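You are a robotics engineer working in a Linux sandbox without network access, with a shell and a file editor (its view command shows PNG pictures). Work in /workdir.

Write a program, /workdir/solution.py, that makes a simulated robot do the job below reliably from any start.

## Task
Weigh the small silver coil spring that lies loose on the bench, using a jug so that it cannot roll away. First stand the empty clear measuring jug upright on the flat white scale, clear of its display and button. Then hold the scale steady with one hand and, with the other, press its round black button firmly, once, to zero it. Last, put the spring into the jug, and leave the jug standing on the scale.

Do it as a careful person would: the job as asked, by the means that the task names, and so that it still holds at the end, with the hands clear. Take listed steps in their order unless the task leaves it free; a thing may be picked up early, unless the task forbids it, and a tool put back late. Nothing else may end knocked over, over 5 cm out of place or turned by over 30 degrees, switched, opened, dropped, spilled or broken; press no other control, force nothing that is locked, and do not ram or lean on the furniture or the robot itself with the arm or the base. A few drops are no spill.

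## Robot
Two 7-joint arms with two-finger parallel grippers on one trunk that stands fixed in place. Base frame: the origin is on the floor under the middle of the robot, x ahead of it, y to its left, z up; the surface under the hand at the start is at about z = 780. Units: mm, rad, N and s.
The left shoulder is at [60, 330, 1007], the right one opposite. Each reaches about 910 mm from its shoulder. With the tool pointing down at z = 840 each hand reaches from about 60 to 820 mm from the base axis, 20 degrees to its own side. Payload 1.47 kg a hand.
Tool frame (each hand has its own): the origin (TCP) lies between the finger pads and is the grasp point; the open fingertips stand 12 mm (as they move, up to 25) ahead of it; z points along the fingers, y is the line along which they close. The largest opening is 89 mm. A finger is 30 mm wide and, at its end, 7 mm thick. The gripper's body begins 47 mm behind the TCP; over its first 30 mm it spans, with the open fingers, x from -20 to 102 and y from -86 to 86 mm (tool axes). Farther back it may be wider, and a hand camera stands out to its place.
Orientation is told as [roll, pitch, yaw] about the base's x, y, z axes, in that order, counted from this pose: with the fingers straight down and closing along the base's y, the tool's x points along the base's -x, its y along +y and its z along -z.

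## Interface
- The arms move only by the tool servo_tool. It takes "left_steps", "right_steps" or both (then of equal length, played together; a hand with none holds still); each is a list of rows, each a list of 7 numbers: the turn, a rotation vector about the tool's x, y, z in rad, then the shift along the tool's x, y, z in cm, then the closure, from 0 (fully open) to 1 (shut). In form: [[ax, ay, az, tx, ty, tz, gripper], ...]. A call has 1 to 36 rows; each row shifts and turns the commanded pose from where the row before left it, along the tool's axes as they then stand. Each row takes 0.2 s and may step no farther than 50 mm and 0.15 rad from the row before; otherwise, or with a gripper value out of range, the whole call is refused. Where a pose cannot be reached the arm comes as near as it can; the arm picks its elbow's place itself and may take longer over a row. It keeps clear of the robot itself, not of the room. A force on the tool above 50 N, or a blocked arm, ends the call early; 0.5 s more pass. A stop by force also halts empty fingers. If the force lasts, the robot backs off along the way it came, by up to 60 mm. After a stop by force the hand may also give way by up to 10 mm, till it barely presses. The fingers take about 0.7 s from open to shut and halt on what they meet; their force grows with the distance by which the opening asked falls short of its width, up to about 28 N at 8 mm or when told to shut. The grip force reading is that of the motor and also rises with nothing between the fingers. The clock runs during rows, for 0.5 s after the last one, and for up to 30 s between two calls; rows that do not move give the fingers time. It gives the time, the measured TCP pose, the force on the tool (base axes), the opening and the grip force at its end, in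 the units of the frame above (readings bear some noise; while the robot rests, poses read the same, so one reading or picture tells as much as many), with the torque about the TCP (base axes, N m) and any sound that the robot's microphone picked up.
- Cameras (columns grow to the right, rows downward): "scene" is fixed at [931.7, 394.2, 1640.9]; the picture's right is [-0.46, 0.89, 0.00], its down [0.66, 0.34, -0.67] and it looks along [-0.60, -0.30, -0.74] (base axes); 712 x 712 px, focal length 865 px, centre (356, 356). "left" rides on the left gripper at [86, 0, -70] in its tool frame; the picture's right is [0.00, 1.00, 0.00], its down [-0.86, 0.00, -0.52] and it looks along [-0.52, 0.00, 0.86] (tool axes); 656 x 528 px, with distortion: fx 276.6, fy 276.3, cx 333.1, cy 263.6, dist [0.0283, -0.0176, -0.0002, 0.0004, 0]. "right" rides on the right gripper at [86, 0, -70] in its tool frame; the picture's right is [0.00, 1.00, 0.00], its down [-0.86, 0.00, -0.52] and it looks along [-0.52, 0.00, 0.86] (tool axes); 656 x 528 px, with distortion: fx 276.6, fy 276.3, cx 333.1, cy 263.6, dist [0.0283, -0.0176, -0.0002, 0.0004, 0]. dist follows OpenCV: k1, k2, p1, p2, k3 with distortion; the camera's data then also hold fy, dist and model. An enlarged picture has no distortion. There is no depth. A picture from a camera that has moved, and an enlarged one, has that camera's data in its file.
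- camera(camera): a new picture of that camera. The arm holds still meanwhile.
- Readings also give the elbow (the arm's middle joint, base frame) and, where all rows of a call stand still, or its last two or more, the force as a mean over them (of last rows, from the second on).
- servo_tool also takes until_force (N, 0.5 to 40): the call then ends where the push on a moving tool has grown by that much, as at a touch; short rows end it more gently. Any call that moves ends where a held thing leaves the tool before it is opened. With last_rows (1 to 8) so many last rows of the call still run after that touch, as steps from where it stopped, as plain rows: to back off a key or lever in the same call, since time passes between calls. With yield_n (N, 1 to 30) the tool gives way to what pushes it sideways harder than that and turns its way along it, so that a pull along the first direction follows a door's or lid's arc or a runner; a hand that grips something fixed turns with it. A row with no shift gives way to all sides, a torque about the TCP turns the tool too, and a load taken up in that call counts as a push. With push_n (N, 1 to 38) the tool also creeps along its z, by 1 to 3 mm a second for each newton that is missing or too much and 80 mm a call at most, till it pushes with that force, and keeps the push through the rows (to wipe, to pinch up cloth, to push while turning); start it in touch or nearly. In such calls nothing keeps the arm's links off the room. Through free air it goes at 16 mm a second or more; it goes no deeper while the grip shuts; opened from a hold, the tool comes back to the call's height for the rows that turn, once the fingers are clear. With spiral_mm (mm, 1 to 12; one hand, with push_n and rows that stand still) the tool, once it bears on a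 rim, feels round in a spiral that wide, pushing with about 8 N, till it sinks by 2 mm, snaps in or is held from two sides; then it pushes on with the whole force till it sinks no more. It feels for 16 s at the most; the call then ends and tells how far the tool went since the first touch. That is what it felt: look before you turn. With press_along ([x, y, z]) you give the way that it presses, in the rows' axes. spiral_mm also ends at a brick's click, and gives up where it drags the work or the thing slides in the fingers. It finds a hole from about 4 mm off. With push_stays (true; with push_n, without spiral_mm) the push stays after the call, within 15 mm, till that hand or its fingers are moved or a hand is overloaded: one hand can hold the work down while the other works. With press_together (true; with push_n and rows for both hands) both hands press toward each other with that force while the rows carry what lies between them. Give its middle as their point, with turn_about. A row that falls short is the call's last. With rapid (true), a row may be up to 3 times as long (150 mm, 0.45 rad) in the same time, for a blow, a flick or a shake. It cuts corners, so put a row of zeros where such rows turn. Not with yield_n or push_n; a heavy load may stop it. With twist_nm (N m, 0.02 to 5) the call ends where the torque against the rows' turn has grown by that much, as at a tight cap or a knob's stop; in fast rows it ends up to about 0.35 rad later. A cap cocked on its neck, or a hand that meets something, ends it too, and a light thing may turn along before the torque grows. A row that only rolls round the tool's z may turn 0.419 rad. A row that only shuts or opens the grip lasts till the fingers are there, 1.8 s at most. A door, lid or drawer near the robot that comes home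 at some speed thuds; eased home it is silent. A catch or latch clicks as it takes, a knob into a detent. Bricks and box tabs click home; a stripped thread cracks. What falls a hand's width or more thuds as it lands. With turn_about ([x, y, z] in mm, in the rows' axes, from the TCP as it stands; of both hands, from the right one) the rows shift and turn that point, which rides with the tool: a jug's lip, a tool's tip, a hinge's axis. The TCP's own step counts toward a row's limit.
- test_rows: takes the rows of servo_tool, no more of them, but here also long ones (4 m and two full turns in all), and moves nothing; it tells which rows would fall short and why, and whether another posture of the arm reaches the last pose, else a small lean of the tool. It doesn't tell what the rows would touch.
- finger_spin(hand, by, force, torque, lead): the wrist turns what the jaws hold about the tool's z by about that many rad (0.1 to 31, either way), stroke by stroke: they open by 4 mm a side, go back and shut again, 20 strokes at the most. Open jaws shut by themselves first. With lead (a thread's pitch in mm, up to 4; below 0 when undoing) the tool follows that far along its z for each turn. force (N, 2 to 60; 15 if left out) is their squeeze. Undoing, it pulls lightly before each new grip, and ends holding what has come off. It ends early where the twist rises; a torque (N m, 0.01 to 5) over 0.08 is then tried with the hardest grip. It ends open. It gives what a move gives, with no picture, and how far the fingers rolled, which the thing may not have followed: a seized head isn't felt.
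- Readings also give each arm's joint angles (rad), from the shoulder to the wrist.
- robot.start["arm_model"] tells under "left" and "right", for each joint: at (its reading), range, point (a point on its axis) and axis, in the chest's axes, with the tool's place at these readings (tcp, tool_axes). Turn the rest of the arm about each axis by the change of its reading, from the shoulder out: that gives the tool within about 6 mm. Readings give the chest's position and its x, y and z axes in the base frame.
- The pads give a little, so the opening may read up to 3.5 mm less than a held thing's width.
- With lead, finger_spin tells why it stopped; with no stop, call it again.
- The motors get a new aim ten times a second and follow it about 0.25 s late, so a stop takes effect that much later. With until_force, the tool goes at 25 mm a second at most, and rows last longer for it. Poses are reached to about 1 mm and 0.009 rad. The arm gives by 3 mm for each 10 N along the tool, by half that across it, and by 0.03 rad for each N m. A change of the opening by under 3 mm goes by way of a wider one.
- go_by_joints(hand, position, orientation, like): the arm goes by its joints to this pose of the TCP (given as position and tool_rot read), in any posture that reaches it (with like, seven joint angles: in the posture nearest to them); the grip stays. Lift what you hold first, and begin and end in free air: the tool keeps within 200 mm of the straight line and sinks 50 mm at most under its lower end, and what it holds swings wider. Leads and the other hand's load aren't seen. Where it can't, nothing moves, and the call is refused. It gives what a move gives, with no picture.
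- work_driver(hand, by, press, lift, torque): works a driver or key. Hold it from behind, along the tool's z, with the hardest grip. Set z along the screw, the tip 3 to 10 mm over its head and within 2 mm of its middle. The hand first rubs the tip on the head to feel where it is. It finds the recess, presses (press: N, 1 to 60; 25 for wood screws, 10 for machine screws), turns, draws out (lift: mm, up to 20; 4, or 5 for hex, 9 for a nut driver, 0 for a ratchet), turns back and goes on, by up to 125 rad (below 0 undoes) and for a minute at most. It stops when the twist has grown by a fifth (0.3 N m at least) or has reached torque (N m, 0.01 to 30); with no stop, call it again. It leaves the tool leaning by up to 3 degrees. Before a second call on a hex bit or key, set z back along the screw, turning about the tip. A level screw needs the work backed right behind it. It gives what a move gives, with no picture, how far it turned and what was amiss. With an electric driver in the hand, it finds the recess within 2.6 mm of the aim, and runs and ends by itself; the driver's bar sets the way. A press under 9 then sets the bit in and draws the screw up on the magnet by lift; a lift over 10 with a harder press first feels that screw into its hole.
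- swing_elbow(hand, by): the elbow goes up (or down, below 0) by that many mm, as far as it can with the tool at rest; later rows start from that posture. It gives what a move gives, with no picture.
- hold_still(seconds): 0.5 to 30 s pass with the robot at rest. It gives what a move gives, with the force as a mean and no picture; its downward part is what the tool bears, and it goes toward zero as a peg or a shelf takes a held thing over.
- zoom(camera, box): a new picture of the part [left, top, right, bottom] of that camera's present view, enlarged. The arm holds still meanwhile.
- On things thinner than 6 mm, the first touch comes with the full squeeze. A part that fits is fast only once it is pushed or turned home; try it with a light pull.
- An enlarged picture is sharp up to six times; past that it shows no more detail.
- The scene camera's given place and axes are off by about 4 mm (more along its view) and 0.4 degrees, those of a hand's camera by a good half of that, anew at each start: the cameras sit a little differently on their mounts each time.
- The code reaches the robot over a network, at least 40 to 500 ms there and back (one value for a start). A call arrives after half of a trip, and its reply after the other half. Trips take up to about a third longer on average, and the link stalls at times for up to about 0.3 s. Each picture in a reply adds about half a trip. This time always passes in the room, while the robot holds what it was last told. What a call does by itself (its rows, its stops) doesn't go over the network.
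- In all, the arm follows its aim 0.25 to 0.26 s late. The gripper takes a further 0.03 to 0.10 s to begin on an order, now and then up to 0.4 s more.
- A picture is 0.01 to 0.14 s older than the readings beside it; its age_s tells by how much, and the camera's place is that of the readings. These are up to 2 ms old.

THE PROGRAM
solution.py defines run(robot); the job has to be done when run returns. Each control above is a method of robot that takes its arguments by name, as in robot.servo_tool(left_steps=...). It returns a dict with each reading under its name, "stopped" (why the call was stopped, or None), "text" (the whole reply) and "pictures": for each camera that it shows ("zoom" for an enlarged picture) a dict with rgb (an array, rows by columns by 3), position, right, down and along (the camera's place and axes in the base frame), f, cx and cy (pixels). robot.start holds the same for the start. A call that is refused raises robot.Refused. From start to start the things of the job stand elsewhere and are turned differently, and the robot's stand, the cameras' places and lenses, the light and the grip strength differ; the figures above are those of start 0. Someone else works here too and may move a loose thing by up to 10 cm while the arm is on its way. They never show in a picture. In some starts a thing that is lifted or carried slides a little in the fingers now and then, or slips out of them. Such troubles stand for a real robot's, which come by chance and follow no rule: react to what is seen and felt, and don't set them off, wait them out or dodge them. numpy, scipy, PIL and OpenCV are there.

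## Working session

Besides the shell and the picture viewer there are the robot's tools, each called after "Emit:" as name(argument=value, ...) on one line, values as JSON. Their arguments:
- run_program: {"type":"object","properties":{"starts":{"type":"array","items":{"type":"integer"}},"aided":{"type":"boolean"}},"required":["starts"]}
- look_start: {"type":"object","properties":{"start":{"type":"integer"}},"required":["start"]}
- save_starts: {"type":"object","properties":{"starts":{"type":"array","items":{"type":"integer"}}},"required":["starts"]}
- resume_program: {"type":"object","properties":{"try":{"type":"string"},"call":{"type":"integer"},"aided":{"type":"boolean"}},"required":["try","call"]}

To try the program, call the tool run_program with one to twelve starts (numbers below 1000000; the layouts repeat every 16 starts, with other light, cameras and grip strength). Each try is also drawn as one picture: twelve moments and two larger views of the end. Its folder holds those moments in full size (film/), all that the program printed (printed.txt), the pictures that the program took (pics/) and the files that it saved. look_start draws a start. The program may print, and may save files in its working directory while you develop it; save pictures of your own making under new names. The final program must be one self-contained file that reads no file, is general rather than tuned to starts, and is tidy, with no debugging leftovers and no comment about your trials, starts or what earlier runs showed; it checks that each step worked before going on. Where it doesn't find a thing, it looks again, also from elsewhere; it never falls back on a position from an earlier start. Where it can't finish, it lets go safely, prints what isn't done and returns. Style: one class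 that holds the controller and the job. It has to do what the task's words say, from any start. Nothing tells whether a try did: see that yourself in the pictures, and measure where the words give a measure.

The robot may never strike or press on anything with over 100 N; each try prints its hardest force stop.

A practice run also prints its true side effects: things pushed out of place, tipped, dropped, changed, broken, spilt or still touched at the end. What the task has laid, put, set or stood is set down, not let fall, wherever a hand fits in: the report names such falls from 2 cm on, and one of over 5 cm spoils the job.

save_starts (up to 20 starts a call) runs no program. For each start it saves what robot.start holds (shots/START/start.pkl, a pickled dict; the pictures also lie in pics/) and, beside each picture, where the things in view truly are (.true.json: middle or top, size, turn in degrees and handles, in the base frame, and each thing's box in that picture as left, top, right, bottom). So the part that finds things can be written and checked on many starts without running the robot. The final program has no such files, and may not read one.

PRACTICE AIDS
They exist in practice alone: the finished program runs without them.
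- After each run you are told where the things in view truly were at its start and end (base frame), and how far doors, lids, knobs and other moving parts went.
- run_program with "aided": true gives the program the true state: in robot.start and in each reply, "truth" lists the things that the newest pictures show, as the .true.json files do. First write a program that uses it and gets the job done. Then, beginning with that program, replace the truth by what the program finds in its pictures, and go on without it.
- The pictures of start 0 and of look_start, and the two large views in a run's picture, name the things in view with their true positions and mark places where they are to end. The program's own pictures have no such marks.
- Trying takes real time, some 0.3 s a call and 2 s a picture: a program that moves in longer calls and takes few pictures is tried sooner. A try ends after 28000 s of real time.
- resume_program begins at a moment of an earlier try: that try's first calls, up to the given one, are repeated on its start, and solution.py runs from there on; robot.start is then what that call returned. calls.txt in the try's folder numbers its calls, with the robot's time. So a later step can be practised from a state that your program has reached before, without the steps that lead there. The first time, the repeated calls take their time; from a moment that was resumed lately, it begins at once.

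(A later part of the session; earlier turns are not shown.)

```bash
cd /workdir && cat src/job.py
```

```text
class Job:
    """The controller of both arms, and the job's three steps.

    A step that meets something unforeseen raises RuntimeError; the hands then put back what
    they hold and withdraw, and the step starts again from a new look.
    """

    def __init__(self, robot):
        self.robot = robot
        self.state = robot.start
        self.models = {hand: {key: np.array(value, float) for key, value in model.items()}
                       for hand, model in robot.start["arm_model"].items()}
        for model in self.models.values():
            model["chest"] = np.array(robot.start["chest position"], float)
        self.aim = {hand: self.pose(hand) for hand in HANDS}
        self.closure = dict.fromkeys(HANDS, 0.0)
        self.mounts = {hand: camera_axes(robot.start["pictures"][hand]) @ self.aim[hand].R
                       for hand in HANDS}
        self.offsets = dict.fromkeys(HANDS, np.zeros(3))
        self.resting = {hand: arm_balls(self.models[hand],
                                        self.postures(hand, [[lookout(hand, REST)]])[0][0])
                        for hand in HANDS}
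        self.missed = {hand: [] for hand in HANDS}
        self.load = None
        self.clutter = None
        self.scale = None
        self.jug = None
        self.clicked = False

    # Readings

    def call(self, control, **arguments):
        reply = getattr(self.robot, control)(**arguments)
        if "left_position" in reply:
            self.state = reply
        return reply

    def pose(self, hand):
        axes = Rotation.from_euler("xyz", self.state[hand + "_tool_rot"]).as_matrix() @ TOOL_DOWN
        return Pose(np.array(self.state[hand + "_position"], float), axes)

    def angles(self, hand):
        return np.array(self.state[hand + "_joint angles"], float)

    def force(self, hand):
        return np.array(self.state[hand + "_contact_force"], float)

    def opening(self, hand):
        return float(self.state[hand + "_opening"])

    def look(self, hand, middle=None, half=None):
        """A picture from a hand's camera: the whole view, or enlarged round a point."""
        pose = self.pose(hand)
        if middle is None:
            picture = self.call("camera", camera=hand)["pictures"][hand]
        else:
            right, down, along = self.mounts[hand] @ pose.R.T
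            view = dict(self.robot.start["pictures"][hand], position=pose.p + pose.R @ CAMERA_AT,
                        right=right, down=down, along=along)
            box = zoom_box(view, middle, half)
            picture = self.call("zoom", camera=hand, box=box)["pictures"]["zoom"]
        picture = dict(picture)
        picture["position"] = picture["position"] + self.offsets[hand] @ camera_axes(picture)
        picture["clear"] = clear_view(picture, pose, self.opening(hand))
        return picture

    # Motion

    def twist(self, hand, pose):
        """The wrist's turn from the middle of its range in this pose, and the arm's heading."""
        reach = pose.p - WRIST * pose.R[:, 2] - self.models[hand]["point"][0]
        bearing = np.arctan2(reach[1], reach[0])
        return wrap(split_attitude(pose.R)[0] - bearing - np.pi), bearing

    def line(self, hand, start, goal, pace=45.0, steps=None):
        """Poses on the straight way to goal; a large turn goes the way that the wrist allows."""
        (yaw, lean), (last_yaw, last_lean) = split_attitude(start.R), split_attitude(goal.R)
        swing = wrap(last_yaw - yaw)
        if abs(swing) > 0.25:
            wanted = sum(self.twist(hand, goal)) - sum(self.twist(hand, start))
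            swing = wanted + wrap(swing - wanted)
        if steps is None:
            angle = np.hypot(swing, np.linalg.norm(last_lean - lean))
            steps = int(max(np.linalg.norm(goal.p - start.p) / pace,
                            angle / min(0.135, pace / 200))) + 1
        share = np.arange(1, steps + 1)[:, None] / steps
        attitudes = turn(lean + share * (last_lean - lean)) @ turn((yaw + share * swing) * UP)
        return list(map(Pose, start.p + share * (goal.p - start.p), attitudes @ TOOL_DOWN))

    def path(self, hand, goals, pace=45.0, steps=None, start=None):
        poses = [start or self.aim[hand]]
        for goal in goals:
            poses += self.line(hand, poses[-1], goal, pace, steps)
        return poses[1:]

    def rows(self, hand, path):
        return [[*map(float, Rotation.from_matrix(a.R.T @ b.R).as_rotvec()),
                 *map(float, a.R.T @ (b.p - a.p) / 10), self.closure[hand]]
                for a, b in zip([self.aim[hand]] + path, path)]

    def play(self, hand, path, **options):
        """Play a path, keeping track of the commanded pose. Gives why it stopped, if it did."""
        for first in range(0, len(path), MOST_ROWS):
            part = path[first:first + MOST_ROWS]
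            reply = self.call("servo_tool", **{hand + "_steps": self.rows(hand, part)}, **options)
            self.aim[hand] = self.commanded(hand, part, reply["stopped"])
            if reply["stopped"]:
                return reply["stopped"]
        return None

    def commanded(self, hand, path, stopped):
        """The pose from which the next rows will start."""
        now, axes = self.pose(hand), path[-1].R
        if stopped:
            axes = min((pose.R for pose in [self.aim[hand]] + path),
                       key=lambda passed: abs(passed - now.R).max())
        elif np.linalg.norm(self.force(hand)) > 4:
            return path[-1]
        if abs(axes - now.R).max() > 0.025 or "now the measured" in (stopped or ""):
            return now
        settled = not stopped and np.linalg.norm(now.p - path[-1].p) < 2.5
        return Pose(path[-1].p if settled else now.p, axes)

    def check_load(self):
        if self.load and self.opening(self.load.hand) < EMPTY:
            raise RuntimeError(f"the {self.load.name} slipped out of the fingers")

    def move(self, hand, *goals, pace=45.0):
        """Take a hand through these goals, in free air. Later plans avoid goals that it missed."""
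        stopped = self.play(hand, self.path(hand, goals, pace) + [goals[-1]])
        self.check_load()
        if stopped or not alike(self.pose(hand), goals[-1], 15, 0.1):
            self.missed[hand] += goals
            raise RuntimeError(stopped or f"the {hand} hand did not get where it was sent")

    def feel(self, hand, goal, force, pace=4.0):
        """Go slowly toward goal. Tells whether the hand met something on the way."""
        stopped = self.play(hand, self.path(hand, [goal], pace), until_force=force)
        self.check_load()
        if stopped and "as much as was asked" not in stopped:
            raise RuntimeError(stopped)
        return bool(stopped)

    def set_opening(self, hand, opening):
        """Set the opening with which the hand's next move goes."""
        self.closure[hand] = float(np.clip(1 - opening / FULL_OPENING, 0, 1))

    def grip(self, hand, opening):
        self.set_opening(hand, opening)
        self.call("servo_tool", **{hand + "_steps": [[0.0] * 6 + [self.closure[hand]]]})

    def let_go(self, hand, opening):
        self.grip(hand, opening)
        self.load = None

    def swing(self, hand, goal):
        """Rise to the travel height and go to a pose up there, ending with the elbow up."""
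        if self.aim[hand].p[2] < TRAVEL_HEIGHT - 5:
            self.move(hand, aloft(self.aim[hand]))
        angles = self.postures(hand, [[goal]])[0][0, -1]
        if abs(angles - self.angles(hand)).max() > 0.3:
            turns = Rotation.from_matrix(goal.R @ TOOL_DOWN).as_euler("xyz")
            try:
                stopped = self.call("go_by_joints", hand=hand, position=goal.p.tolist(),
                                    orientation=turns.tolist(), like=angles.tolist())["stopped"]
            except self.robot.Refused:
                stopped = None
            self.aim[hand] = self.commanded(hand, [goal], stopped)
            if stopped:
                raise RuntimeError(stopped)
        self.move(hand, goal)

    def rest(self, hand):
        """Take a hand out of the other one's way."""
        if np.linalg.norm(self.aim[hand].p - lookout(hand, REST).p) > 10:
            self.swing(hand, lookout(hand, REST))

    def travel(self, hand, goal):
        """Bring a hand to a pose from above, with the other one out of its way."""
        self.rest(other(hand))
        self.swing(hand, aloft(goal))
        if goal.p[2] < TRAVEL_HEIGHT:
            self.move(hand, goal)

    def spread(self, side, x=420.0):
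        """Bring both hands to their lookouts, first the one that is farther across."""
        across = self.aim["left"].p[1] + self.aim["right"].p[1]
        for hand in HANDS if across < 0 else HANDS[::-1]:
            self.set_opening(hand, FULL_OPENING)
            self.swing(hand, lookout(hand, side, x))

    def set_down(self, hand, level):
        """Lower what the hand holds until it is borne, at about this level; let go, and rise."""
        self.feel(hand, raised(self.aim[hand], level - 8 - self.aim[hand].p[2]), 2.5)
        self.let_go(hand, max(JUG_OPENING, self.opening(hand) + 16))
        self.move(hand, backed(self.aim[hand], 60), pace=15)

    def lay(self, pose):
        """Bring what is held to the place for which this pose is the grasp, and set it down."""
        hand = self.load.hand
        if self.load.name == "spring":
            self.travel(hand, backed(pose, 90))
        height = min(self.aim[hand].p[2] - pose.p[2], CARRY_HEIGHT)
        self.move(hand, raised(pose, height), pace=20)
        self.set_down(hand, pose.p[2])

    def withdraw(self):
        """Put back what is held, and take both hands up."""
        if self.load and self.opening(self.load.hand) > EMPTY:
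            self.lay(self.load.grasp)
        self.load = None
        for hand in HANDS:
            if self.aim[hand].p[2] < TRAVEL_HEIGHT - 5:
                if self.closure[hand] > 0.9 and self.opening(hand) > EMPTY:
                    self.grip(hand, self.opening(hand) + 20)
                clear = backed(self.aim[hand], min(140, TRAVEL_HEIGHT - self.aim[hand].p[2]))
                self.move(hand, clear, aloft(clear), pace=20)

    # Planning

    def postures(self, hand, routes):
        """Joint angles along routes of equally many goals, each begun with the elbow up.

        Also gives how far the tool would stay off each route.
        """
        model, seeds = self.models[hand], []
        for route in routes:
            twist, bearing = self.twist(hand, route[0])
            seeds.append([bearing * np.sign(model["axis"][0][2]), 0.3, 0.0, 1.4, 0.0, 1.44,
                          np.clip(twist, -3, 3) * np.sign(model["axis"][6][2])])
        starts = map(Pose, *arm_frames(model, np.array(seeds))[:2])
        paths = [self.path(hand, route, steps=LEG_STEPS, start=start)
                 for route, start in zip(routes, starts)]
        trace, miss = follow(model, seeds, np.array([[pose.p for pose in path] for path in paths]),
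                             np.array([[pose.R for pose in path] for path in paths]))
        return trace[:, LEG_STEPS - 1:], miss[:, LEG_STEPS - 1:].max(1)

    def strain(self, hand, routes):
        """How hard each route is on the arm while the other rests, and the angles at its goals."""
        trace, miss = self.postures(hand, routes)
        goals = trace[:, ::LEG_STEPS]
        low, high = self.models[hand]["range"].T
        gap = arm_gap(arm_balls(self.models[hand], goals.reshape(-1, 7)), self.resting[other(hand)])
        missed = [sum(alike(goal, pose, 50, 0.3) for goal in route for pose in self.missed[hand])
                  for route in routes]
        cost = (shortfall(np.minimum(trace - low, high - trace).min((1, 2)), 0.06, 0.4)
                + shortfall(-miss, -6, -1) + np.maximum(1 - trace[..., 5].min(1) / 0.3, 0)
                + shortfall(gap.reshape(len(routes), -1).min(1), 15, 70) + 3.0 * np.array(missed)
                + 0.02 * abs(np.diff(trace, axis=1)).sum((1, 2))
                + 0.02 * abs(trace[:, 0] - self.angles(hand)).sum(1))
        return cost, goals

    def clutter_cost(self, points):
        """The cost of bringing these points (routes by points by 3) near the clutter."""
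        cells = np.rint((points[..., :2] - MAP_MIDDLE[:2] + MAP_HALF) / MAP_GRAIN).astype(int)
        cells = np.clip(cells, 0, np.array(self.clutter[0].shape) - 1)
        large, small = (distance[cells[..., 0], cells[..., 1]] for distance in self.clutter)
        height = points[..., 2] - BENCH
        near_large = np.maximum(70 - large, 0) / 35 * np.interp(height, (80, 180), (1.0, 0.6))
        near_small = np.maximum(12 - np.hypot(small, np.maximum(height - 18, 0)), 0) / 6
        return near_large.max(1) ** 2 + near_small.max(1) ** 2

    def plan_touches(self, hand, ways, jug, handle):
        """The better of these (pose, cost) ways to set the shut fingertips down beside the jug.

        Gives their costs, their routes, and the arm's balls at each of the routes' three goals.
        """
        routes = [approach(pose, 150) for pose, _ in ways]
        points = swept([[route[0], *(backed(route[2], way) for way in (0, 50, 100, 150))]
                        for route in routes], 0.0)
        costs = (np.array([cost for _, cost in ways]) + self.clutter_cost(points)
                 + shortfall(jug_gap(jug, points, handle).min(1), 7, 28))
        free = [k for k in np.argsort(costs)[:120] if np.isfinite(costs[k])]
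        if not free:
            raise RuntimeError("the jug leaves no room for the hands")
        strain, angles = self.strain(hand, [routes[k] for k in free])
        best = np.argsort(costs[free] + strain)[:60]
        return ((costs[free] + strain)[best], [routes[free[k]] for k in best],
                [arm_balls(self.models[hand], angles[best, k]) for k in range(3)])

    def plan_zeroing(self, jug, handle=True):
        """Which hand holds the scale, and the routes of the holding and of the pressing hand."""
        holds, presses, options = scale_holds(self.scale), button_presses(self.scale, jug), []
        for hand in HANDS:
            hold_cost, hold, hold_arm = self.plan_touches(hand, holds, jug, handle)
            press_cost, press, press_arm = self.plan_touches(other(hand), presses, jug, handle)
            gap = np.min([arm_gap(hold_arm[2], balls) for balls in press_arm], axis=0)
            total = hold_cost[:, None] + press_cost + 2 * shortfall(gap, 10, 70)
            i, j = np.unravel_index(total.argmin(), total.shape)
            options.append((total[i, j], hand, hold[i], press[j]))
        return choose(options, "hold the scale and press its button")

    def plan_carry(self):
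        """The hand, the jug's place, and the grasp that leave most room for the zeroing."""
        pan = Thing(on(self.scale, *PAN), 0.0, 0.0)
        hands = swept([[backed(route[2], way) for route in self.plan_zeroing(pan, False)[1:]
                        for way in (0, 50, 100, 150)]], 0.0)
< truncated lines 300-405 >
...ing with its handle's heading; one that was known counts for more."""
        jug = find_handle(picture, ring, self.scale)
        if self.jug and apart(self.jug.p, ring.p) < 20 and abs(wrap(self.jug.yaw - jug.yaw)) < 0.3:
            return jug._replace(score=jug.score + HANDLE_LEAD)
        return jug

    def see_spring(self, hand, near, half, least=COIL_TRACE):
        """The spring near this point, from an enlarged picture, or None."""
        spring = find_spring(self.look(hand, near, half + 30), near, half, self.scale)
        return spring if spring and spring.score > least else None

    def inspect_jug(self, near):
        """Measure a jug that stands near this point, and its handle, from above."""
        hand, seen = None, []
        for height, shift in ((400, 0), (440, 0), (360, 25), (400, -25)):
            hand = self.look_down(near + (shift, shift, 0), height, hand)
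            picture = self.look(hand, near, 190)
            ring = self.see_ring(picture, near, 110)
            if ring is None:
                return None
            if apart(ring.p, near) < 35:
                seen.append(self.see_handle(picture, ring))
                if seen[-1].score > HANDLE_LEAD:
                    break
            near = ring.p
        return max(seen, key=score_of, default=None)

    def inspect_scale(self, hand=None):
        """Measure the scale and the jug on it from above; gives the hand that looked."""
        hand = self.look_down(on(self.scale, *PAN), 400, hand)
        picture = self.look(hand, self.scale.p, 230)
        ring = self.see_scale(picture) and self.see_ring(picture, on(self.scale, *PAN), 110)
        if not ring:
            raise RuntimeError("the scale with the jug on it is not where it was")
        jug = self.see_handle(picture, ring)
        self.jug = jug if jug.score > HANDLE_LEAD else ring._replace(yaw=self.jug.yaw)
        return hand

    def locate(self):
        """Find the scale and the jug anew."""
        for pictures in self.surveys():
            scales = [(apart(scale.p, picture["position"]), scale) for picture in pictures
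                      if (scale := find_scale(picture, WORK_MIDDLE, WORK_HALF))]
            rings = [ring for picture, level in product(pictures, (BENCH, SCALE_TOP))
                     for ring in find_rings(picture, at_level(WORK_MIDDLE, level), WORK_HALF)
                     if ring.score > RING_TRACE]
            if scales and rings:
                self.scale = min(scales, key=lambda pair: pair[0])[1]
                jug = self.inspect_jug(max(rings, key=score_of).p)
                if jug:
                    self.jug = jug
                    return
        raise RuntimeError("the scale and a standing jug were not both found")

    def locate_spring(self):
        """Find the spring: on the bench, or else on the scale or in the jug."""
        middle = WORK_MIDDLE + SPRING_WIDTH / 2 * UP
        for pictures in self.surveys():
            spots = [(apart(spot.p, picture["position"]) / 3e4 - spot.score, hand, spot.p)
                     for hand, picture in zip(HANDS, pictures)
                     for spot in spring_spots(picture, middle, WORK_HALF, 25)
                     if scale_gap(self.scale, spot.p) > 12
                     and self.clutter_cost(spot.p[None, None])[0] < 2]
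            tried = []
            for _, hand, near in sorted(spots, key=lambda spot: spot[0]):
                if len(tried) < 6 and all(apart(near, place) > 25 for place in tried):
                    tried.append(near)
                    if spring := self.see_spring(hand, near, 30, COIL_MATCH):
                        return spring
            hand = self.inspect_scale()
            if spring := self.see_spring(hand, on(self.scale, 0, 0, SPRING_WIDTH / 2), 125):
                level = ground(self.scale, spring.p) + SPRING_WIDTH / 2
                return spring._replace(p=at_level(spring.p, level))
        raise RuntimeError("the spring was not found")

    def read_display(self, wished):
        """The number of signs on the display, or None. Any but the wished one is read again."""
        readings = []
        for x, y in ((0, -110), (70, -150), (-70, -150)):
            hand = self.look_down(on(self.scale, x, y), 380)
            if self.see_scale(self.look(hand, self.scale.p, 170)):
                signs = count_signs(self.look(hand, on(self.scale, *DISPLAY), 50), self.scale)
                if signs == wished:
                    return signs
                readings += [signs] if signs else []
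        return readings[0] if len(readings) > 1 else None

    def check_jug(self, hand, tolerance):
        """Make sure that the jug still stands where it did, and refine its place."""
        rings = find_rings(self.look(hand, self.jug.p, 85), self.jug.p, 30)
        if not rings or rings[0].score < RING_TRACE or apart(rings[0].p, self.jug.p) > tolerance:
            raise RuntimeError("the jug is no longer where it was")
        self.jug = self.jug._replace(p=rings[0].p)

    def check_scale(self, hand, tolerance):
        """Make sure that the scale still stands where it did, and refine its place."""
        old = self.scale
        if not self.see_scale(self.look(hand)):
            self.check_jug(hand, tolerance + 4)
        elif apart(old.p, self.scale.p) > tolerance or abs(wrap(old.yaw - self.scale.yaw)) > 0.08:
            raise RuntimeError("the scale is no longer where it was")

    def jug_stands_right(self):
        """Whether the jug's foot is on the pan, with its handle clear of display and button."""
        foot = within(self.scale, self.jug.p)
        handle = within(self.scale, on(self.jug, 100, 0))
        return abs(foot[2]) < 1 and apart(foot, PAN) < 16 and handle[1] > -45

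    def in_jug(self, spring):
        return apart(spring.p, self.jug.p) < JUG_FOOT - 5

    # Step one: the jug

    def place_jug(self):
        """Stand the jug on the scale's pan, unless it stands there."""
        self.locate()
        if self.jug_stands_right():
            return
        hand, target, angle, flip = self.plan_carry()
        turned = target.yaw - self.scale.yaw
        over = self.take_jug(hand, target, angle, flip)
        for _ in range(4):
            self.move(hand, over, pace=22)
            if not self.see_scale(self.look(hand)):
                self.see_scale(self.look(other(hand)))
            target = Thing(on(self.scale, *PAN), self.scale.yaw + turned, 0.0)
            last, over = over, carry_route(self.jug, target, angle, flip)[3]
            if apart(last.p, over.p) < 10:
                break
        self.move(hand, over, pace=10)
        self.set_down(hand, BENCH + WALL_HEIGHT)
        self.jug = target
        self.inspect_scale(hand)
        if not self.jug_stands_right():
            raise RuntimeError("the jug does not stand right on the pan")

    def take_jug(self, hand, target, angle, flip):
        """Grasp the jug's wall and lift it; gives the pose that holds it over its new place."""
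        self.set_opening(hand, JUG_OPENING)
        self.travel(hand, carry_route(self.jug, target, angle, flip)[0])
        self.check_jug(hand, 18)
        _, take, lifted, over = carry_route(self.jug, target, angle, flip)
        self.move(hand, raised(take, 52), pace=15)
        if self.feel(hand, take, 3.0, pace=5):
            raise RuntimeError("a finger met the jug's rim")
        self.check_jug(hand, 8)
        self.grip(hand, 0)
        if not EMPTY < self.opening(hand) < 14:
            raise RuntimeError("the fingers did not take the jug's wall")
        self.load = Load("jug", hand, take)
        self.move(hand, lifted, pace=10)
        return over

    # Step two: the button

    def zero_scale(self):
        """Hold the scale with one hand and press its button with the other, never twice."""
        if not self.clicked:
            holder, hold, press = self.plan_zeroing(self.jug)
            presser = other(holder)
            for hand in HANDS:
                self.set_opening(hand, 0)
            self.hold_scale(holder, hold)
            self.press_button(presser, press)
            self.move(presser, backed(self.aim[presser], 140), press[0], pace=25)
            self.rest(presser)
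            self.move(holder, backed(self.aim[holder], 140), hold[0], pace=25)
        signs = self.read_display(ZERO_SIGNS)
        if signs != ZERO_SIGNS and (signs or not self.clicked):
            raise RuntimeError("the display does not show zero")

    def hold_scale(self, hand, route):
        """Set the fingertips on the scale's edge and bear down on it."""
        planned = self.scale
        self.travel(hand, route[0])
        self.check_scale(hand, 18)
        for goal in (route[1], backed(route[2], 90)):
            self.move(hand, goal, pace=20)
            self.check_scale(hand, 14)
        touch = Pose(on(self.scale, *within(planned, route[2].p)), route[2].R)
        self.move(hand, raised(touch, 17), pace=12)
        if not self.feel(hand, raised(touch, -8), 3.0) or self.pose(hand).p[2] > touch.p[2] + 11:
            raise RuntimeError("the holding hand did not meet the scale's edge")
        self.bear_down(hand)

    def bear_down(self, hand):
        """Push straight down until the hand bears on the scale with about HOLD_FORCE."""
        for _ in range(9):
            missing = HOLD_FORCE - self.force(hand)[2]
            if missing < 2.5:
                return
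            goal = raised(self.aim[hand], -min(missing / 3, 2.5))
            self.play(hand, [goal] * 3)
            self.aim[hand] = goal
        raise RuntimeError("the holding hand finds no firm support")

    def press_button(self, hand, route):
        """One stroke: down till the button is home and pushes back firmly, and up again."""
        self.swing(hand, route[0])
        self.move(hand, route[1], backed(route[2], 70), pace=20)
        expected = at_level(on(self.scale, *BUTTON), BUTTON_TOP)
        button = find_button(self.look(hand, expected, 45), expected, 18)
        if button.score < BUTTON_MATCH:
            raise RuntimeError("the button is not where it was")
        touch = touching(button.p, route[2].R)
        self.move(hand, backed(raised(touch, 9), 25), raised(touch, 9), pace=10)
        self.bear_down(other(hand))
        stroke = self.path(hand, [raised(touch, -15)], pace=2)
        stroke += [raised(stroke[-1], 9), raised(stroke[-1], 18)]
        self.play(hand, stroke, until_force=PRESS_FORCE, last_rows=2)
        self.clicked = "click" in self.state["text"]

    # Step three: the spring

    def put_spring(self):
        """Put the spring into the jug, and see it there by its coil or else by its weight."""
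        spring = self.locate_spring()
        if self.in_jug(spring):
            return
        hand = self.take_spring(spring)
        if not np.isfinite(self.rate_drops(hand)[0]):
            self.move(hand, backed(self.load.grasp, 90), pace=20)
            self.lay(self.plan_relay(hand))
            hand = self.take_spring(self.locate_spring())
        self.lower_into_jug(hand)
        self.inspect_scale(hand)
        spring = self.see_spring(hand, self.jug.p + (SPRING_WIDTH / 2 + 4) * UP, 36)
        if not (self.in_jug(spring) if spring else self.read_display(LOAD_SIGNS) == LOAD_SIGNS):
            raise RuntimeError("the spring is not in the jug")

    def take_spring(self, spring):
        """Grasp the spring where it lies; gives the hand that holds it."""
        hand, grip = self.plan_pick(spring)
        self.set_opening(hand, spring_opening(grip))
        self.travel(hand, approach(spring_grasp(spring, grip), 90)[0])
        confirmed = False
        for distance in (90, 35):
            seen = self.see_spring(hand, spring.p, 25)
            if seen and apart(seen.p, spring.p) < 16 and abs(np.sin(seen.yaw - spring.yaw)) < 0.5:
                spring = seen._replace(yaw=spring.yaw + wrap(2 * (seen.yaw - spring.yaw)) / 2)
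                confirmed = True
            elif seen or (distance == 35 and not confirmed):
                raise RuntimeError("the spring is no longer where it was")
            grasp = spring_grasp(spring, grip)
            self.move(hand, backed(grasp, distance), pace=25)
        if self.feel(hand, grasp, 3.0):
            if self.pose(hand).p[2] > grasp.p[2] + 5:
                raise RuntimeError("a finger met something beside the spring")
            self.move(hand, raised(self.aim[hand], 1.5))
        self.grip(hand, 0)
        if not SPRING_WIDTH - 8 < self.opening(hand) < SPRING_LENGTH + 4:
            raise RuntimeError("the fingers did not take the spring")
        self.load = Load("spring", hand, grasp)
        return hand

    def lower_into_jug(self, hand):
        """Carry the spring over the jug, and let go as deep in it as the hand reaches."""
        way = approach(self.load.grasp, 90)[1::-1]
        for _ in range(3):
            axes = choose([self.rate_drops(hand)], "reach into the jug")[0]
            self.move(hand, *way, drop_route(self.jug, axes)[0], pace=32)
            ring = self.see_ring(self.look(hand), self.jug.p, 110)
            if ring is None or ring.p[2] < SCALE_TOP:
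                raise RuntimeError("the jug is no longer where it was")
            moved, self.jug, way = apart(ring.p, self.jug.p), self.jug._replace(p=ring.p), []
            if moved < 8:
                break
        above, before, inside = drop_route(self.jug, axes)
        self.move(hand, before, backed(inside, 25), pace=20)
        if self.feel(hand, inside, 2.0):
            self.move(hand, backed(self.aim[hand], 4))
        self.let_go(hand, self.opening(hand) + 10)
        self.move(hand, before, above, pace=20)

    # The whole job

    def leave(self):
        """Take both hands clear of the bench."""
        self.withdraw()
        self.spread(330)

    def attempt(self, step, tries, *first):
        """Do a step; after a setback, do these things first and try again. Tells if it is done."""
        for count in range(tries):
            try:
                for action in (*first, step) if count else (step,):
                    action()
                return True
            except (RuntimeError, self.robot.Refused) as setback:
                print(f"{step.__name__}: {setback}")
        return False

    def run(self):
        undone = ["the jug is not on the scale", "the scale is not zeroed",
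                  "the spring is not in the jug"]
        self.attempt(self.calibrate, 2)
        for step in ((self.place_jug, 8, self.withdraw),
                     (self.zero_scale, 4, self.withdraw, self.place_jug),
                     (self.put_spring, 6, self.withdraw, self.place_jug)):
            if not self.attempt(*step):
                break
            undone.pop(0)
        if not self.attempt(self.leave, 3):
            undone.append("the hands are not clear")
        print("Not done: " + "; ".join(undone) if undone else "Done.")


def run(robot):
    Job(robot).run()
```

```bash
cd /workdir && sed -n 295,410p src/job.py
```

```text
    def plan_carry(self):
        """The hand, the jug's place, and the grasp that leave most room for the zeroing."""
        pan = Thing(on(self.scale, *PAN), 0.0, 0.0)
        hands = swept([[backed(route[2], way) for route in self.plan_zeroing(pan, False)[1:]
                        for way in (0, 50, 100, 150)]], 0.0)
        choices, costs = [], []
        for turned in np.radians(np.arange(0, 181, 15)):
            target = pan._replace(yaw=self.scale.yaw + turned)
            room = 12 * shortfall(jug_gap(target, hands).min(), -60, 40)
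            for angle, flip in product(np.radians((-115, -90, -65, 65, 90, 115)), (-1, 1)):
                choices.append((target, angle, flip))
                costs.append(room + 0.1 * abs(abs(angle) - np.pi / 2))
        routes = [carry_route(self.jug, *choice) for choice in choices]
        costs += self.clutter_cost(swept([route[1:2] for route in routes], JUG_OPENING))
        outline = on(self.jug, [100, -73, 0, 0], [0, 0, 60, -60], 80)
        options = []
        for hand in HANDS:
            points, swings = [], []
            for _, take, lifted, over in routes:
                points.append(np.concatenate([pose.p + (outline - take.p) @ take.R @ pose.R.T
                                              for pose in self.line(hand, lifted, over, steps=6)]))
                swings.append(self.twist(hand, over)[0] - self.twist(hand, lifted)[0])
            total = (costs + self.strain(hand, routes)[0] + 0.15 * np.abs(swings)
                     + self.clutter_cost(np.array(points)))
            options.append((total.min(), hand, *choices[total.argmin()]))
        return choose(options, "carry the jug to the scale")

    def plan_pick(self, spring):
        """The hand and the grip for the spring; rather a hand that also reaches the jug."""
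        leans = np.radians((0, -12, 12, -25, 25, -35, 35))
        grips = [Grip(*grip) for grip in product(range(4), leans, (0, -7, 7))]
        routes = [approach(spring_grasp(spring, grip), 90) for grip in grips]
        costs = []
        for grip, route in zip(grips, routes):
            points = swept([[*route, backed(route[2], 45), raised(route[1], 60)]],
                           spring_opening(grip))
            cost = 2 * abs(grip.lean) + 0.7 * (grip.quarter % 2) + 0.06 * abs(grip.aside)
            cost += self.clutter_cost(points)[0] + shortfall(jug_gap(self.jug, points).min(), 4, 25)
            if spring.p[2] < SCALE_TOP:
                cost += 3 * shortfall(scale_gap(self.scale, points).min(), -4, 10)
            costs.append(cost)
        options = []
        for hand in HANDS:
            total = costs + self.strain(hand, routes)[0] + min(self.rate_drops(hand)[0], 6.0)
            options.append((total.min(), hand, grips[total.argmin()]))
        return choose(options, "grasp the spring")

    def rate_drops(self, hand):
        """The cost and the tool's axes of this hand's best way into the jug."""
        ways = list(product(np.arange(12) * np.pi / 6, np.radians((0, 8, 16))))
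        routes = [drop_route(self.jug, attitude(yaw, lean, yaw)) for yaw, lean in ways]
        costs = (self.strain(hand, routes)[0] + [2 * lean for _, lean in ways]
                 + self.clutter_cost(swept(routes, SPRING_WIDTH)))
        return costs.min(), routes[costs.argmin()][0].R

    def plan_relay(self, hand):
        """The pose in which to lay the held spring on free bench that both hands reach."""
        poses = [Pose(np.array([x, y, BENCH + TIP]), turn(angle * UP) @ self.load.grasp.R)
                 for x, y, angle in product((450, 500, 550), range(-200, 201, 50), (-1, 0, 1))]
        routes = [approach(pose, 90) for pose in poses]
        points = swept(routes, FULL_OPENING)
        costs = (sum(self.strain(arm, routes)[0] for arm in (hand, other(hand)))
                 + shortfall(scale_gap(self.scale, points).min(1), 30, 90)
                 + self.clutter_cost(points))
        return choose(zip(costs, poses), "pass the spring to the other hand")[0]

    # Finding things

    def calibrate(self):
        """Correct the hand cameras' places by where they show the open fingertips."""
        fits = [[camera_offset(self.robot.start["pictures"][hand])] for hand in HANDS]
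        if min(found[0].score for found in fits) < FINGER_MATCH:
            self.spread(330, 620)
            for hand, found in zip(HANDS, fits):
                found.append(camera_offset(self.look(hand)))
        for hand, found in zip(HANDS, fits):
            best = max(found, key=score_of)
            if best.score > FINGER_TRACE:
                self.offsets[hand] = best.p

    def surveys(self):
        """Pairs of pictures of the bench, from ever new places."""
        for count, (side, x) in enumerate(((260, 420), (500, 420), (160, 540), (380, 560))):
            self.spread(side, x)
            pictures = [self.look(hand) for hand in HANDS]
            if count == 0:
                self.clutter = map_clutter(pictures)
            yield pictures

    def look_down(self, point, height, hand=None):
        """Bring a camera, by default the nearer one, over a point; gives its hand."""
        hand = hand or ("left" if point[1] > 0 else "right")
        self.set_opening(hand, FULL_OPENING)
        self.travel(hand, overhead((point[0] - 20, point[1]), height))
        return hand

    def see_scale(self, picture):
        """Update the scale's place from a picture; tells whether it showed the scale."""
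        scale = find_scale(picture, self.scale.p, 150) or track_scale(picture, self.scale)
        self.scale = scale or self.scale
        return scale is not None

    def see_ring(self, picture, near, half):
        """The foot of a jug that stands near this point, on the scale or on the bench, or None."""
        rings = [ring for level in (SCALE_TOP, BENCH)
                 for ring in find_rings(picture, at_level(near, level), half)
                 if ring.score > RING_MATCH and ground(self.scale, ring.p) == level]
        return max(rings, key=score_of, default=None)

    def see_handle(self, picture, ring):
        """The jug on this ring with its handle's heading; one that was known counts for more."""
        jug = find_handle(picture, ring, self.scale)
        if self.jug and apart(self.jug.p, ring.p) < 20 and abs(wrap(self.jug.yaw - jug.yaw)) < 0.3:
            return jug._replace(score=jug.score + HANDLE_LEAD)
        return jug
```

```bash
cd /workdir && cat src/vision.py
```

```text
def on(thing, x, y, z=0.0):
    """The point that lies at x, y, z in a thing's own axes."""
    x, y, z = (np.asarray(v, float)[..., None] for v in (x, y, z))
    return thing.p + x * heading(thing.yaw) + y * heading(thing.yaw + np.pi / 2) + z * UP


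def within(thing, points):
    """These points in a thing's own axes."""
    return (np.asarray(points) - thing.p) @ turn(thing.yaw * UP)


def apart(a, b):
    """The level distance between two points."""
    return float(np.hypot(a[0] - b[0], a[1] - b[1]))


def at_level(point, level):
    return np.array([point[0], point[1], level])


def ground(scale, point):
    """The level of what lies under a point: the scale's top, or the bench."""
    return SCALE_TOP if (abs(within(scale, point)[:2]) < SCALE_HALF).all() else BENCH


def behind_on_level(picture, points, level):
    """Where the camera's rays through these points meet a level plane."""
    rays = points - picture["position"]
    return picture["position"] + rays * (level - picture["position"][2]) / rays[..., 2:]


def hand_boxes(opening):
    """The hand as boxes in its tool frame: body, fittings, camera, wrist, and the fingers."""
    gap = opening / 2
    boxes = [((-25, 25), (-53, 53), (-90, -47)), ((-38, 38), (-53, 53), (-160, -90)),
             ((-58, -35), (-20, 20), (-120, -82)), ((38, 80), (-6, 6), (-128, -88)),
             ((72, 110), (-16, 16), (-102, -64)), ((-42, 42), (-42, 42), (-280, -160))]
    for side in (-1, 1):
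        boxes += [((-16, 16), (side * gap, side * (gap + 7)), (10, TIP)),
                  ((-16, 16), (side * gap, side * (gap + 14)), (-30, 14)),
                  ((-14, 14), (side * gap, side * (gap + 30)), (-50, -25)),
                  ((-8, 8), (side * gap, side * (53 + 0.8 * gap)), (-80, -38))]
    return np.array(boxes, float)


# Seeing

def score_of(thing):
    return thing.score


def zoom_box(picture, middle, half):
    """The part of a picture that takes in a level circle, enlarged six times at the most."""
    pixels = project(picture, [middle + half * heading(k * np.pi / 4) for k in range(8)])
    size = np.array(picture["rgb"].shape[1::-1])
    span = size * np.clip((np.ptp(pixels, axis=0) / size).max(), 1 / 6, 1)
    corner = np.clip((pixels.min(0) + pixels.max(0) - span) / 2, 0, size - span)
    return [int(edge) for edge in (*corner, *(corner + span))]


def clear_view(picture, pose, opening):
    """The mask of the pixels that the camera's own hand does not cover."""
    mask = np.ones(picture["rgb"].shape[:2], np.uint8)
    boxes = hand_boxes(opening)
    for box in (boxes[0], *boxes[6:]):
        corners = np.stack(np.meshgrid(*box), -1).reshape(-1, 3) @ pose.R.T + pose.p
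        pixels = np.clip(project(picture, corners), -2e4, 2e4).astype(np.int32)
        cv2.fillConvexPoly(mask, cv2.convexHull(pixels), 0)
    return cv2.erode(mask, np.ones((5, 5), np.uint8))


def sample(picture, points, blur=0.0):
    """The colours at an array of points (rows by columns by 3), and which of them are seen."""
    image = picture["rgb"].astype(np.float32)
    if blur > 0.4:
        image = cv2.GaussianBlur(image, (0, 0), blur)
    pixels = project(picture, points).astype(np.float32)
    rgb = cv2.remap(image, pixels, None, cv2.INTER_LINEAR, borderMode=cv2.BORDER_REPLICATE)
    return rgb, cv2.remap(picture["clear"], pixels, None, cv2.INTER_NEAREST) > 0


def chart(picture, middle, half, grain, yaw=0.0):
    """The level plane through middle as seen from straight above, one cell to each grain."""
    x, y = (np.arange(-round(h / grain), round(h / grain) + 1) * grain
            for h in np.broadcast_to(half, 2))
    points = on(Thing(np.asarray(middle, float), yaw, 0), *np.meshgrid(x, y, indexing="ij"))
    pixel = np.linalg.norm(picture["position"] - middle) / picture["f"]
    return Chart(*sample(picture, points, 0.4 * grain / pixel), points, grain)


def lightness(rgb):
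    return np.log(rgb.mean(-1) + 8)


def yellowness(rgb):
    """High on wood; low on white, grey and clear things; below zero on blue ones."""
    return np.log((rgb[..., :2].mean(-1) + 8) / (rgb[..., 2] + 8))


def smooth(image, sigma):
    return cv2.GaussianBlur(image.astype(np.float32), (0, 0), sigma)


def peaks(score, spacing, count):
    """The cells of the highest local peaks, best first."""
    cells = np.argwhere((score == ndimage.maximum_filter(score, int(spacing))) & (score > 0))
    return [tuple(c) for c in cells[np.argsort(-score[tuple(cells.T)])][:count]]


def box_kernel(half, band, yaw, grain):
    """Weights that give the mean within a turned rectangle less the mean just round it."""
    reach = int((np.hypot(*half) + band) / grain) + 1
    x, y = np.mgrid[-reach:reach + 1, -reach:reach + 1] * grain
    outside = np.maximum(abs(x * np.cos(yaw) + y * np.sin(yaw)) - half[0],
                         abs(y * np.cos(yaw) - x * np.sin(yaw)) - half[1])
    inner = np.clip(0.5 - outside / grain, 0, 1)
    outer = np.clip(0.5 - (outside - band) / grain, 0, 1) - inner
    return (inner / inner.sum() - outer / outer.sum()).astype(np.float32)


def best_box(view, feature, half, band, turns):
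    """Where, and how turned, a rectangle best stands out from its surroundings."""
    yaws = np.arange(turns) * np.pi / turns
    scores = np.array([cv2.filter2D(feature, -1, box_kernel(half, band, yaw, view.grain),
                                    borderType=cv2.BORDER_REPLICATE) for yaw in yaws])
    scores[:, ~view.seen] = -1
    k, i, j = np.unravel_index(scores.argmax(), scores.shape)
    return Thing(view.points[i, j], yaws[k], float(scores[k, i, j]))


def camera_offset(picture):
    """How far a hand's camera sits off its given place (in its axes), by the open fingertips."""
    axes = camera_axes(picture)
    offsets = np.mgrid[-7:7.1:0.5, -7:7.1:0.5, -11:11.1].reshape(3, -1).T
    outline = np.linspace(FINGERTIP[:-1], FINGERTIP[1:], 5, endpoint=False, axis=1).reshape(-1, 3)
    slope = np.dstack(np.gradient(smooth(np.log(picture["rgb"].max(-1) + 8.0), 1.0)))
    scores = []
    for side in (-1, 1):
        points = picture["position"] + (outline * (side, 1, 1) - offsets[:, None]) @ axes
        pixels = project(picture, points).astype(np.float32)
        outward = np.gradient(pixels[len(pixels) // 2], axis=0) * (-side, side)
        outward /= np.linalg.norm(outward, axis=1, keepdims=True)
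        rise = (cv2.remap(slope, pixels, None, cv2.INTER_LINEAR) * outward).sum(-1)
        scores.append(np.tanh(rise / 0.2).mean(1))
    best = np.sum(scores, axis=0).argmax()
    return Thing(offsets[best], 0.0, float(min(score[best] for score in scores)))


def fit_scale(picture, guess, reach):
    """Fit the scale's top to its edges against the bench. The score is the share found."""
    middles, normals, sides = [], [], []
    for axis, sign in ((0, -1), (0, 1), (1, -1), (1, 1)):
        normal = sign * np.eye(2)[axis]
        if within(guess, picture["position"])[:2] @ normal > SCALE_HALF[axis] + 40:
            continue
        for along in np.arange(22 - SCALE_HALF[1 - axis], SCALE_HALF[1 - axis] - 21, 4.0):
            middles.append(normal * SCALE_HALF + along * np.eye(2)[1 - axis])
            normals.append(normal)
            sides.append(axis)
    middles, normals, sides = np.array(middles), np.array(normals), np.array(sides)
    steps = np.arange(-reach - 3, reach + 3, 0.5)
    spots = middles[:, None] + steps[:, None] * normals[:, None]
    rgb, seen = sample(picture, on(guess, spots[..., 0], spots[..., 1]))
    blue = rgb[..., 2] / max(np.percentile(rgb[..., 2], 80), 1)
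    fall = -ndimage.gaussian_filter1d(blue, 2.0, axis=1, order=1)[:, 6:-6]
    found = steps[6:-6][fall.argmax(1)]
    use = seen.all(1) & (fall.max(1) > 0.015)
    lever = middles[:, 0] * normals[:, 1] - middles[:, 1] * normals[:, 0]
    terms = np.column_stack([normals, lever / 100, (middles * normals).sum(1) / 100])
    if min((use & (sides == 0)).sum(), (use & (sides == 1)).sum()) < 8:
        return guess._replace(score=0.0)
    shift = optimize.least_squares(lambda v: np.append(terms[use] @ v - found[use], 0.7 * v[3]),
                                   np.zeros(4), loss="soft_l1", f_scale=0.7).x
    agree = use & (abs(terms @ shift - found) < 2.5)
    share = min(agree[sides == k].sum() / max(seen.all(1)[sides == k].sum(), 20) for k in (0, 1))
    return Thing(on(guess, shift[0], shift[1]), guess.yaw + shift[2] / 100, share)


def find_button(picture, near, reach):
    """The dark disc of the button. The score is its contrast with the white round it."""
    view = chart(picture, at_level(near, BUTTON_TOP), reach + 15, 0.5)
    radius = np.hypot(*np.mgrid[-28:29, -28:29]) * 0.5
    light = lightness(view.rgb)
    dark, white = ((radius > 5) & (radius < 8.5)), ((radius > 10.5) & (radius < 14))
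    contrast = cv2.filter2D(light, -1, (white / white.sum() - dark / dark.sum()).astype(np.float32))
    contrast[~ndimage.binary_erosion(view.seen, iterations=20)] = 0
    contrast[np.linalg.norm(view.points[..., :2] - near[:2], axis=-1) > reach] = 0
    cell = np.unravel_index(contrast.argmax(), contrast.shape)
    return Thing(view.points[cell], 0.0, float(contrast[cell]))


def find_scale(picture, near, half):
    """The scale's top face, or None."""
    view = chart(picture, at_level(near, SCALE_TOP), half, 4.0)
    if view.seen.sum() < 1000:
        return None
    rgb = view.rgb.min(-1)
    white = np.clip(rgb / np.percentile(rgb[view.seen], 98), 0.4, 0.8)
    white[~view.seen] = 0.55
    scale = best_box(view, white.astype(np.float32), SCALE_HALF, 16, 45)
    for reach in (14, 6):
        scale = fit_scale(picture, scale, reach)
    ends = [scale, scale._replace(yaw=wrap(scale.yaw + np.pi))]
    buttons = [find_button(picture, on(end, *BUTTON), 5).score for end in ends]
    if scale.score < 0.5 or max(buttons) < min(buttons) + 0.12:
        return None
    return ends[int(np.argmax(buttons))]


def track_scale(picture, scale):
    """The scale, if enough of its edges show where they were last seen, or None."""
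    for reach in (10, 6):
        scale = fit_scale(picture, scale, reach)
    return scale if scale.score > 0.55 else None


def find_rings(picture, near, half, count=1):
    """Where the dark ring of a jug's foot lies in the level plane through near, best first."""
    view = chart(picture, near, np.add(half, JUG_RING + 4), 1.0)
    light = smooth(lightness(view.rgb), 1.1)
    xx, yy, xy = (cv2.Sobel(light, -1, *order) / 4 for order in ((0, 2), (2, 0), (1, 1)))
    total, count_seen = np.zeros_like(light), np.zeros_like(light)
    seen = view.seen.astype(np.float32)
    for angle in np.arange(36) * np.pi / 36:
        c, s = np.cos(angle), np.sin(angle)
        across = c * c * xx + 2 * c * s * xy + s * s * yy
        ridge = np.tanh((across - abs(xx + yy - across)) / 0.012) * seen
        for side in (-1, 1):
            shift = np.float32([[1, 0, side * JUG_RING * s], [0, 1, side * JUG_RING * c]])
            total += cv2.warpAffine(np.maximum(ridge, -0.3), shift, light.shape[::-1])
            count_seen += cv2.warpAffine(seen, shift, light.shape[::-1])
    score = total / np.maximum(count_seen, 50)
    return [Thing(view.points[cell], 0.0, float(score[cell])) for cell in peaks(score, 40, count)]


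def find_handle(picture, jug, scale):
    """The jug with its handle's heading. The score is that heading's lead over any other."""
    yaws = np.radians(np.arange(0, 360, 3.0))
    out, across = np.meshgrid(np.arange(68, 97, 3.0), np.arange(-25, 25.1, 1.25), indexing="ij")
    points = np.array([on(jug._replace(yaw=yaw), out, across, 126) for yaw in yaws])
    rgb, seen = sample(picture, points.reshape(-1, *points.shape[2:]), 1.0)
    looks = np.stack([yellowness(rgb), 0.15 * lightness(rgb)], -1).reshape(*points.shape[:3], 2)
    middle, left, right = (np.median(looks[:, :, abs(across[0] - at) < width], axis=2)
                           for at, width in ((0, 8), (-18, 5), (18, 5)))
    agree = ((middle - left) * (middle - right)).sum(-1)
    behind = within(scale, behind_on_level(picture, points[:, :, 6:-6], SCALE_TOP))
    on_scale = (abs(behind[..., :2]) < SCALE_HALF + 2).all(-1).any(-1)
    use = seen.reshape(points.shape[:3]).all(2) & ~on_scale
    score = (np.sign(agree) * np.sqrt(abs(agree)) * use).sum(1) / np.maximum(use.sum(1), 5)
    score = ndimage.gaussian_filter1d(score, 1.0, mode="wrap")
    best = score.argmax()
    rival = score[abs(wrap(yaws - yaws[best])) > 0.4].max()
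    return Thing(jug.p, wrap(yaws[best]), float(score[best] - max(rival, 0)))


def spring_spots(picture, near, half, count):
    """Small dark, greyish spots that may be the spring, likeliest first."""
    view = chart(picture, near, half, 2.0)
    light, yellow = smooth(lightness(view.rgb), 1.0), smooth(yellowness(view.rgb), 1.0)
    solid = ndimage.grey_closing(light, size=(5, 5))
    around = ndimage.grey_closing(solid, size=(23, 23))
    dark = smooth(np.minimum(around - solid, 0.5), 2.5)
    grey = smooth(np.minimum(ndimage.grey_closing(yellow, size=(17, 17)) - yellow, 0.12), 2.5)
    xx, yy, xy = (smooth(a * b, 3.5) for gx, gy in [np.gradient(light)]
                  for a, b in ((gx, gx), (gy, gy), (gx, gy)))
    rough = np.sqrt(np.maximum((xx + yy) / 2 - np.hypot((xx - yy) / 2, xy), 0))
    score = np.cbrt((dark + 0.05) * (grey + 0.005) * np.minimum(rough, 0.04))
    blue = view.rgb[..., 2] > 1.25 * view.rgb[..., 0] + 10
    score[ndimage.binary_dilation(ndimage.binary_fill_holes(blue), iterations=6)] = 0
    score[~ndimage.binary_erosion(view.seen, iterations=6)] = 0
    return [Thing(view.points[cell], 0.0, float(score[cell])) for cell in peaks(score, 20, count)]


def find_spring(picture, near, half, scale):
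    """The likeliest place of a lying coil: sharp wire edges, with a row of grey glints on top."""
    view = chart(picture, near, half + 24, 0.5)
    light, yellow = smooth(lightness(view.rgb), 0.7), smooth(yellowness(view.rgb), 1.2)
    disc = cv2.getStructuringElement(cv2.MORPH_ELLIPSE, (7, 7))
    wire = cv2.morphologyEx(light, cv2.MORPH_TOPHAT, disc)
    grey = ndimage.grey_closing(yellow, size=(13, 13)) - yellow
    glint = np.clip(wire / 0.3, 0, 1) * np.clip(grey / 0.1, 0, 1)
    gx, gy = np.gradient(light)
    half_size = (SPRING_LENGTH / 2, SPRING_WIDTH / 2)
    yaws = np.arange(45) * np.pi / 45
    scores = []
    for yaw in yaws:
        along = abs(gx * np.cos(yaw) + gy * np.sin(yaw))
        edges = np.clip((0.7 * along + 0.3 * np.hypot(gx, gy)) / 0.1, 0, 1) ** 2
        coil = cv2.filter2D(edges.astype(np.float32), -1, box_kernel(half_size, 6, yaw, 0.5))
        row = cv2.filter2D(glint, -1, box_kernel((half_size[0], 6), 8, yaw, 0.5))
        scores.append(np.sqrt(np.maximum(coil, 0) * np.clip(row, 0, 0.25)))
    scores = np.array(scores)
    scores[:, ~view.seen | (abs(view.points - near).max(-1) > half)] = 0
    scores[:, (abs(within(scale, view.points)[..., :2] - DISPLAY) < (38, 16)).all(-1)] = 0
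    best, rank = None, 0.0
    for i, j in peaks(scores.max(0), 30, 4):
        spring = Thing(view.points[i, j], yaws[scores[:, i, j].argmax()], scores[:, i, j].max())
        match = max(coil_match(picture, spring._replace(yaw=spring.yaw + more))
                    for more in np.radians(np.arange(-12, 13, 4)))
        if spring.score > 0.08 and match * spring.score > rank:
            best, rank = spring._replace(score=match), match * spring.score
    return best


def coil_match(picture, spring):
    """How well the picture repeats itself one and two turns of wire along a spring's axis."""
    view = chart(picture, spring.p, (SPRING_LENGTH / 2, SPRING_WIDTH / 2 - 2), 0.35, spring.yaw)
    slope = np.tanh(np.gradient(smooth(lightness(view.rgb), 1.5), axis=0) / 0.04)
    slope -= ndimage.uniform_filter1d(slope, round(SPRING_PITCH / view.grain), axis=0)

    def repeat(distance):
        lag = round(distance / view.grain)
        a, b = slope[:-lag], slope[lag:]
        return float((a * b).mean() / (np.sqrt((a * a).mean() * (b * b).mean()) + 0.02))

    if view.seen.mean() < 0.9:
        return 0.0
    return max((repeat(pitch) + repeat(2 * pitch)) / 2
               for pitch in SPRING_PITCH * np.array([0.975, 1.0, 1.025, 1.05]))


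def count_signs(picture, scale):
    """How many digits and letters the display shows ("0 g" has two), or None if unclear."""
    view = chart(picture, on(scale, *DISPLAY), (33, 12), 0.3, scale.yaw)
    light = smooth(lightness(view.rgb), 1.0)
    ink = ndimage.grey_closing(light, size=(17, 17)) - light
    strong = np.percentile(ink, 98)
    if not view.seen.all() or strong < 0.08:
        return None
    local = np.maximum(ndimage.maximum_filter1d(ink.max(1), 21), 0.45 * strong)
    marks, _ = ndimage.label(ink > 0.5 * local[:, None])
    sizes = [[(part.stop - part.start) * view.grain for part in box]
             for box in ndimage.find_objects(marks)]
    signs = sum(max(1, round(width / 10.5)) for width, height in sizes if height > 9)
    return signs if signs >= 2 else None


def map_clutter(pictures):
    """Distances to the strongly coloured things on the bench: the large ones, and the small."""
    views = [chart(picture, MAP_MIDDLE, MAP_HALF, MAP_GRAIN) for picture in pictures]
    coloured = np.zeros(views[0].seen.shape, bool)
    for view in views:
        yellow = yellowness(view.rgb)
        lit = view.seen & (lightness(view.rgb) > np.median(lightness(view.rgb)[view.seen]))
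        wood = np.median(yellow[lit])
        coloured |= view.seen & ((yellow > wood + 0.4) | (yellow < -0.3))
    labels, _ = ndimage.label(ndimage.binary_opening(coloured, np.ones((3, 3))))
    large, small = np.zeros_like(coloured), np.zeros_like(coloured)
    for label, box in enumerate(ndimage.find_objects(labels), 1):
        span = max(part.stop - part.start for part in box) * MAP_GRAIN
        (large if span > 80 else small)[labels == label] = True
    return [ndimage.distance_transform_edt(~mask) * MAP_GRAIN if mask.any()
            else np.full(mask.shape, 1e3) for mask in (large, ndimage.binary_dilation(small))]
```

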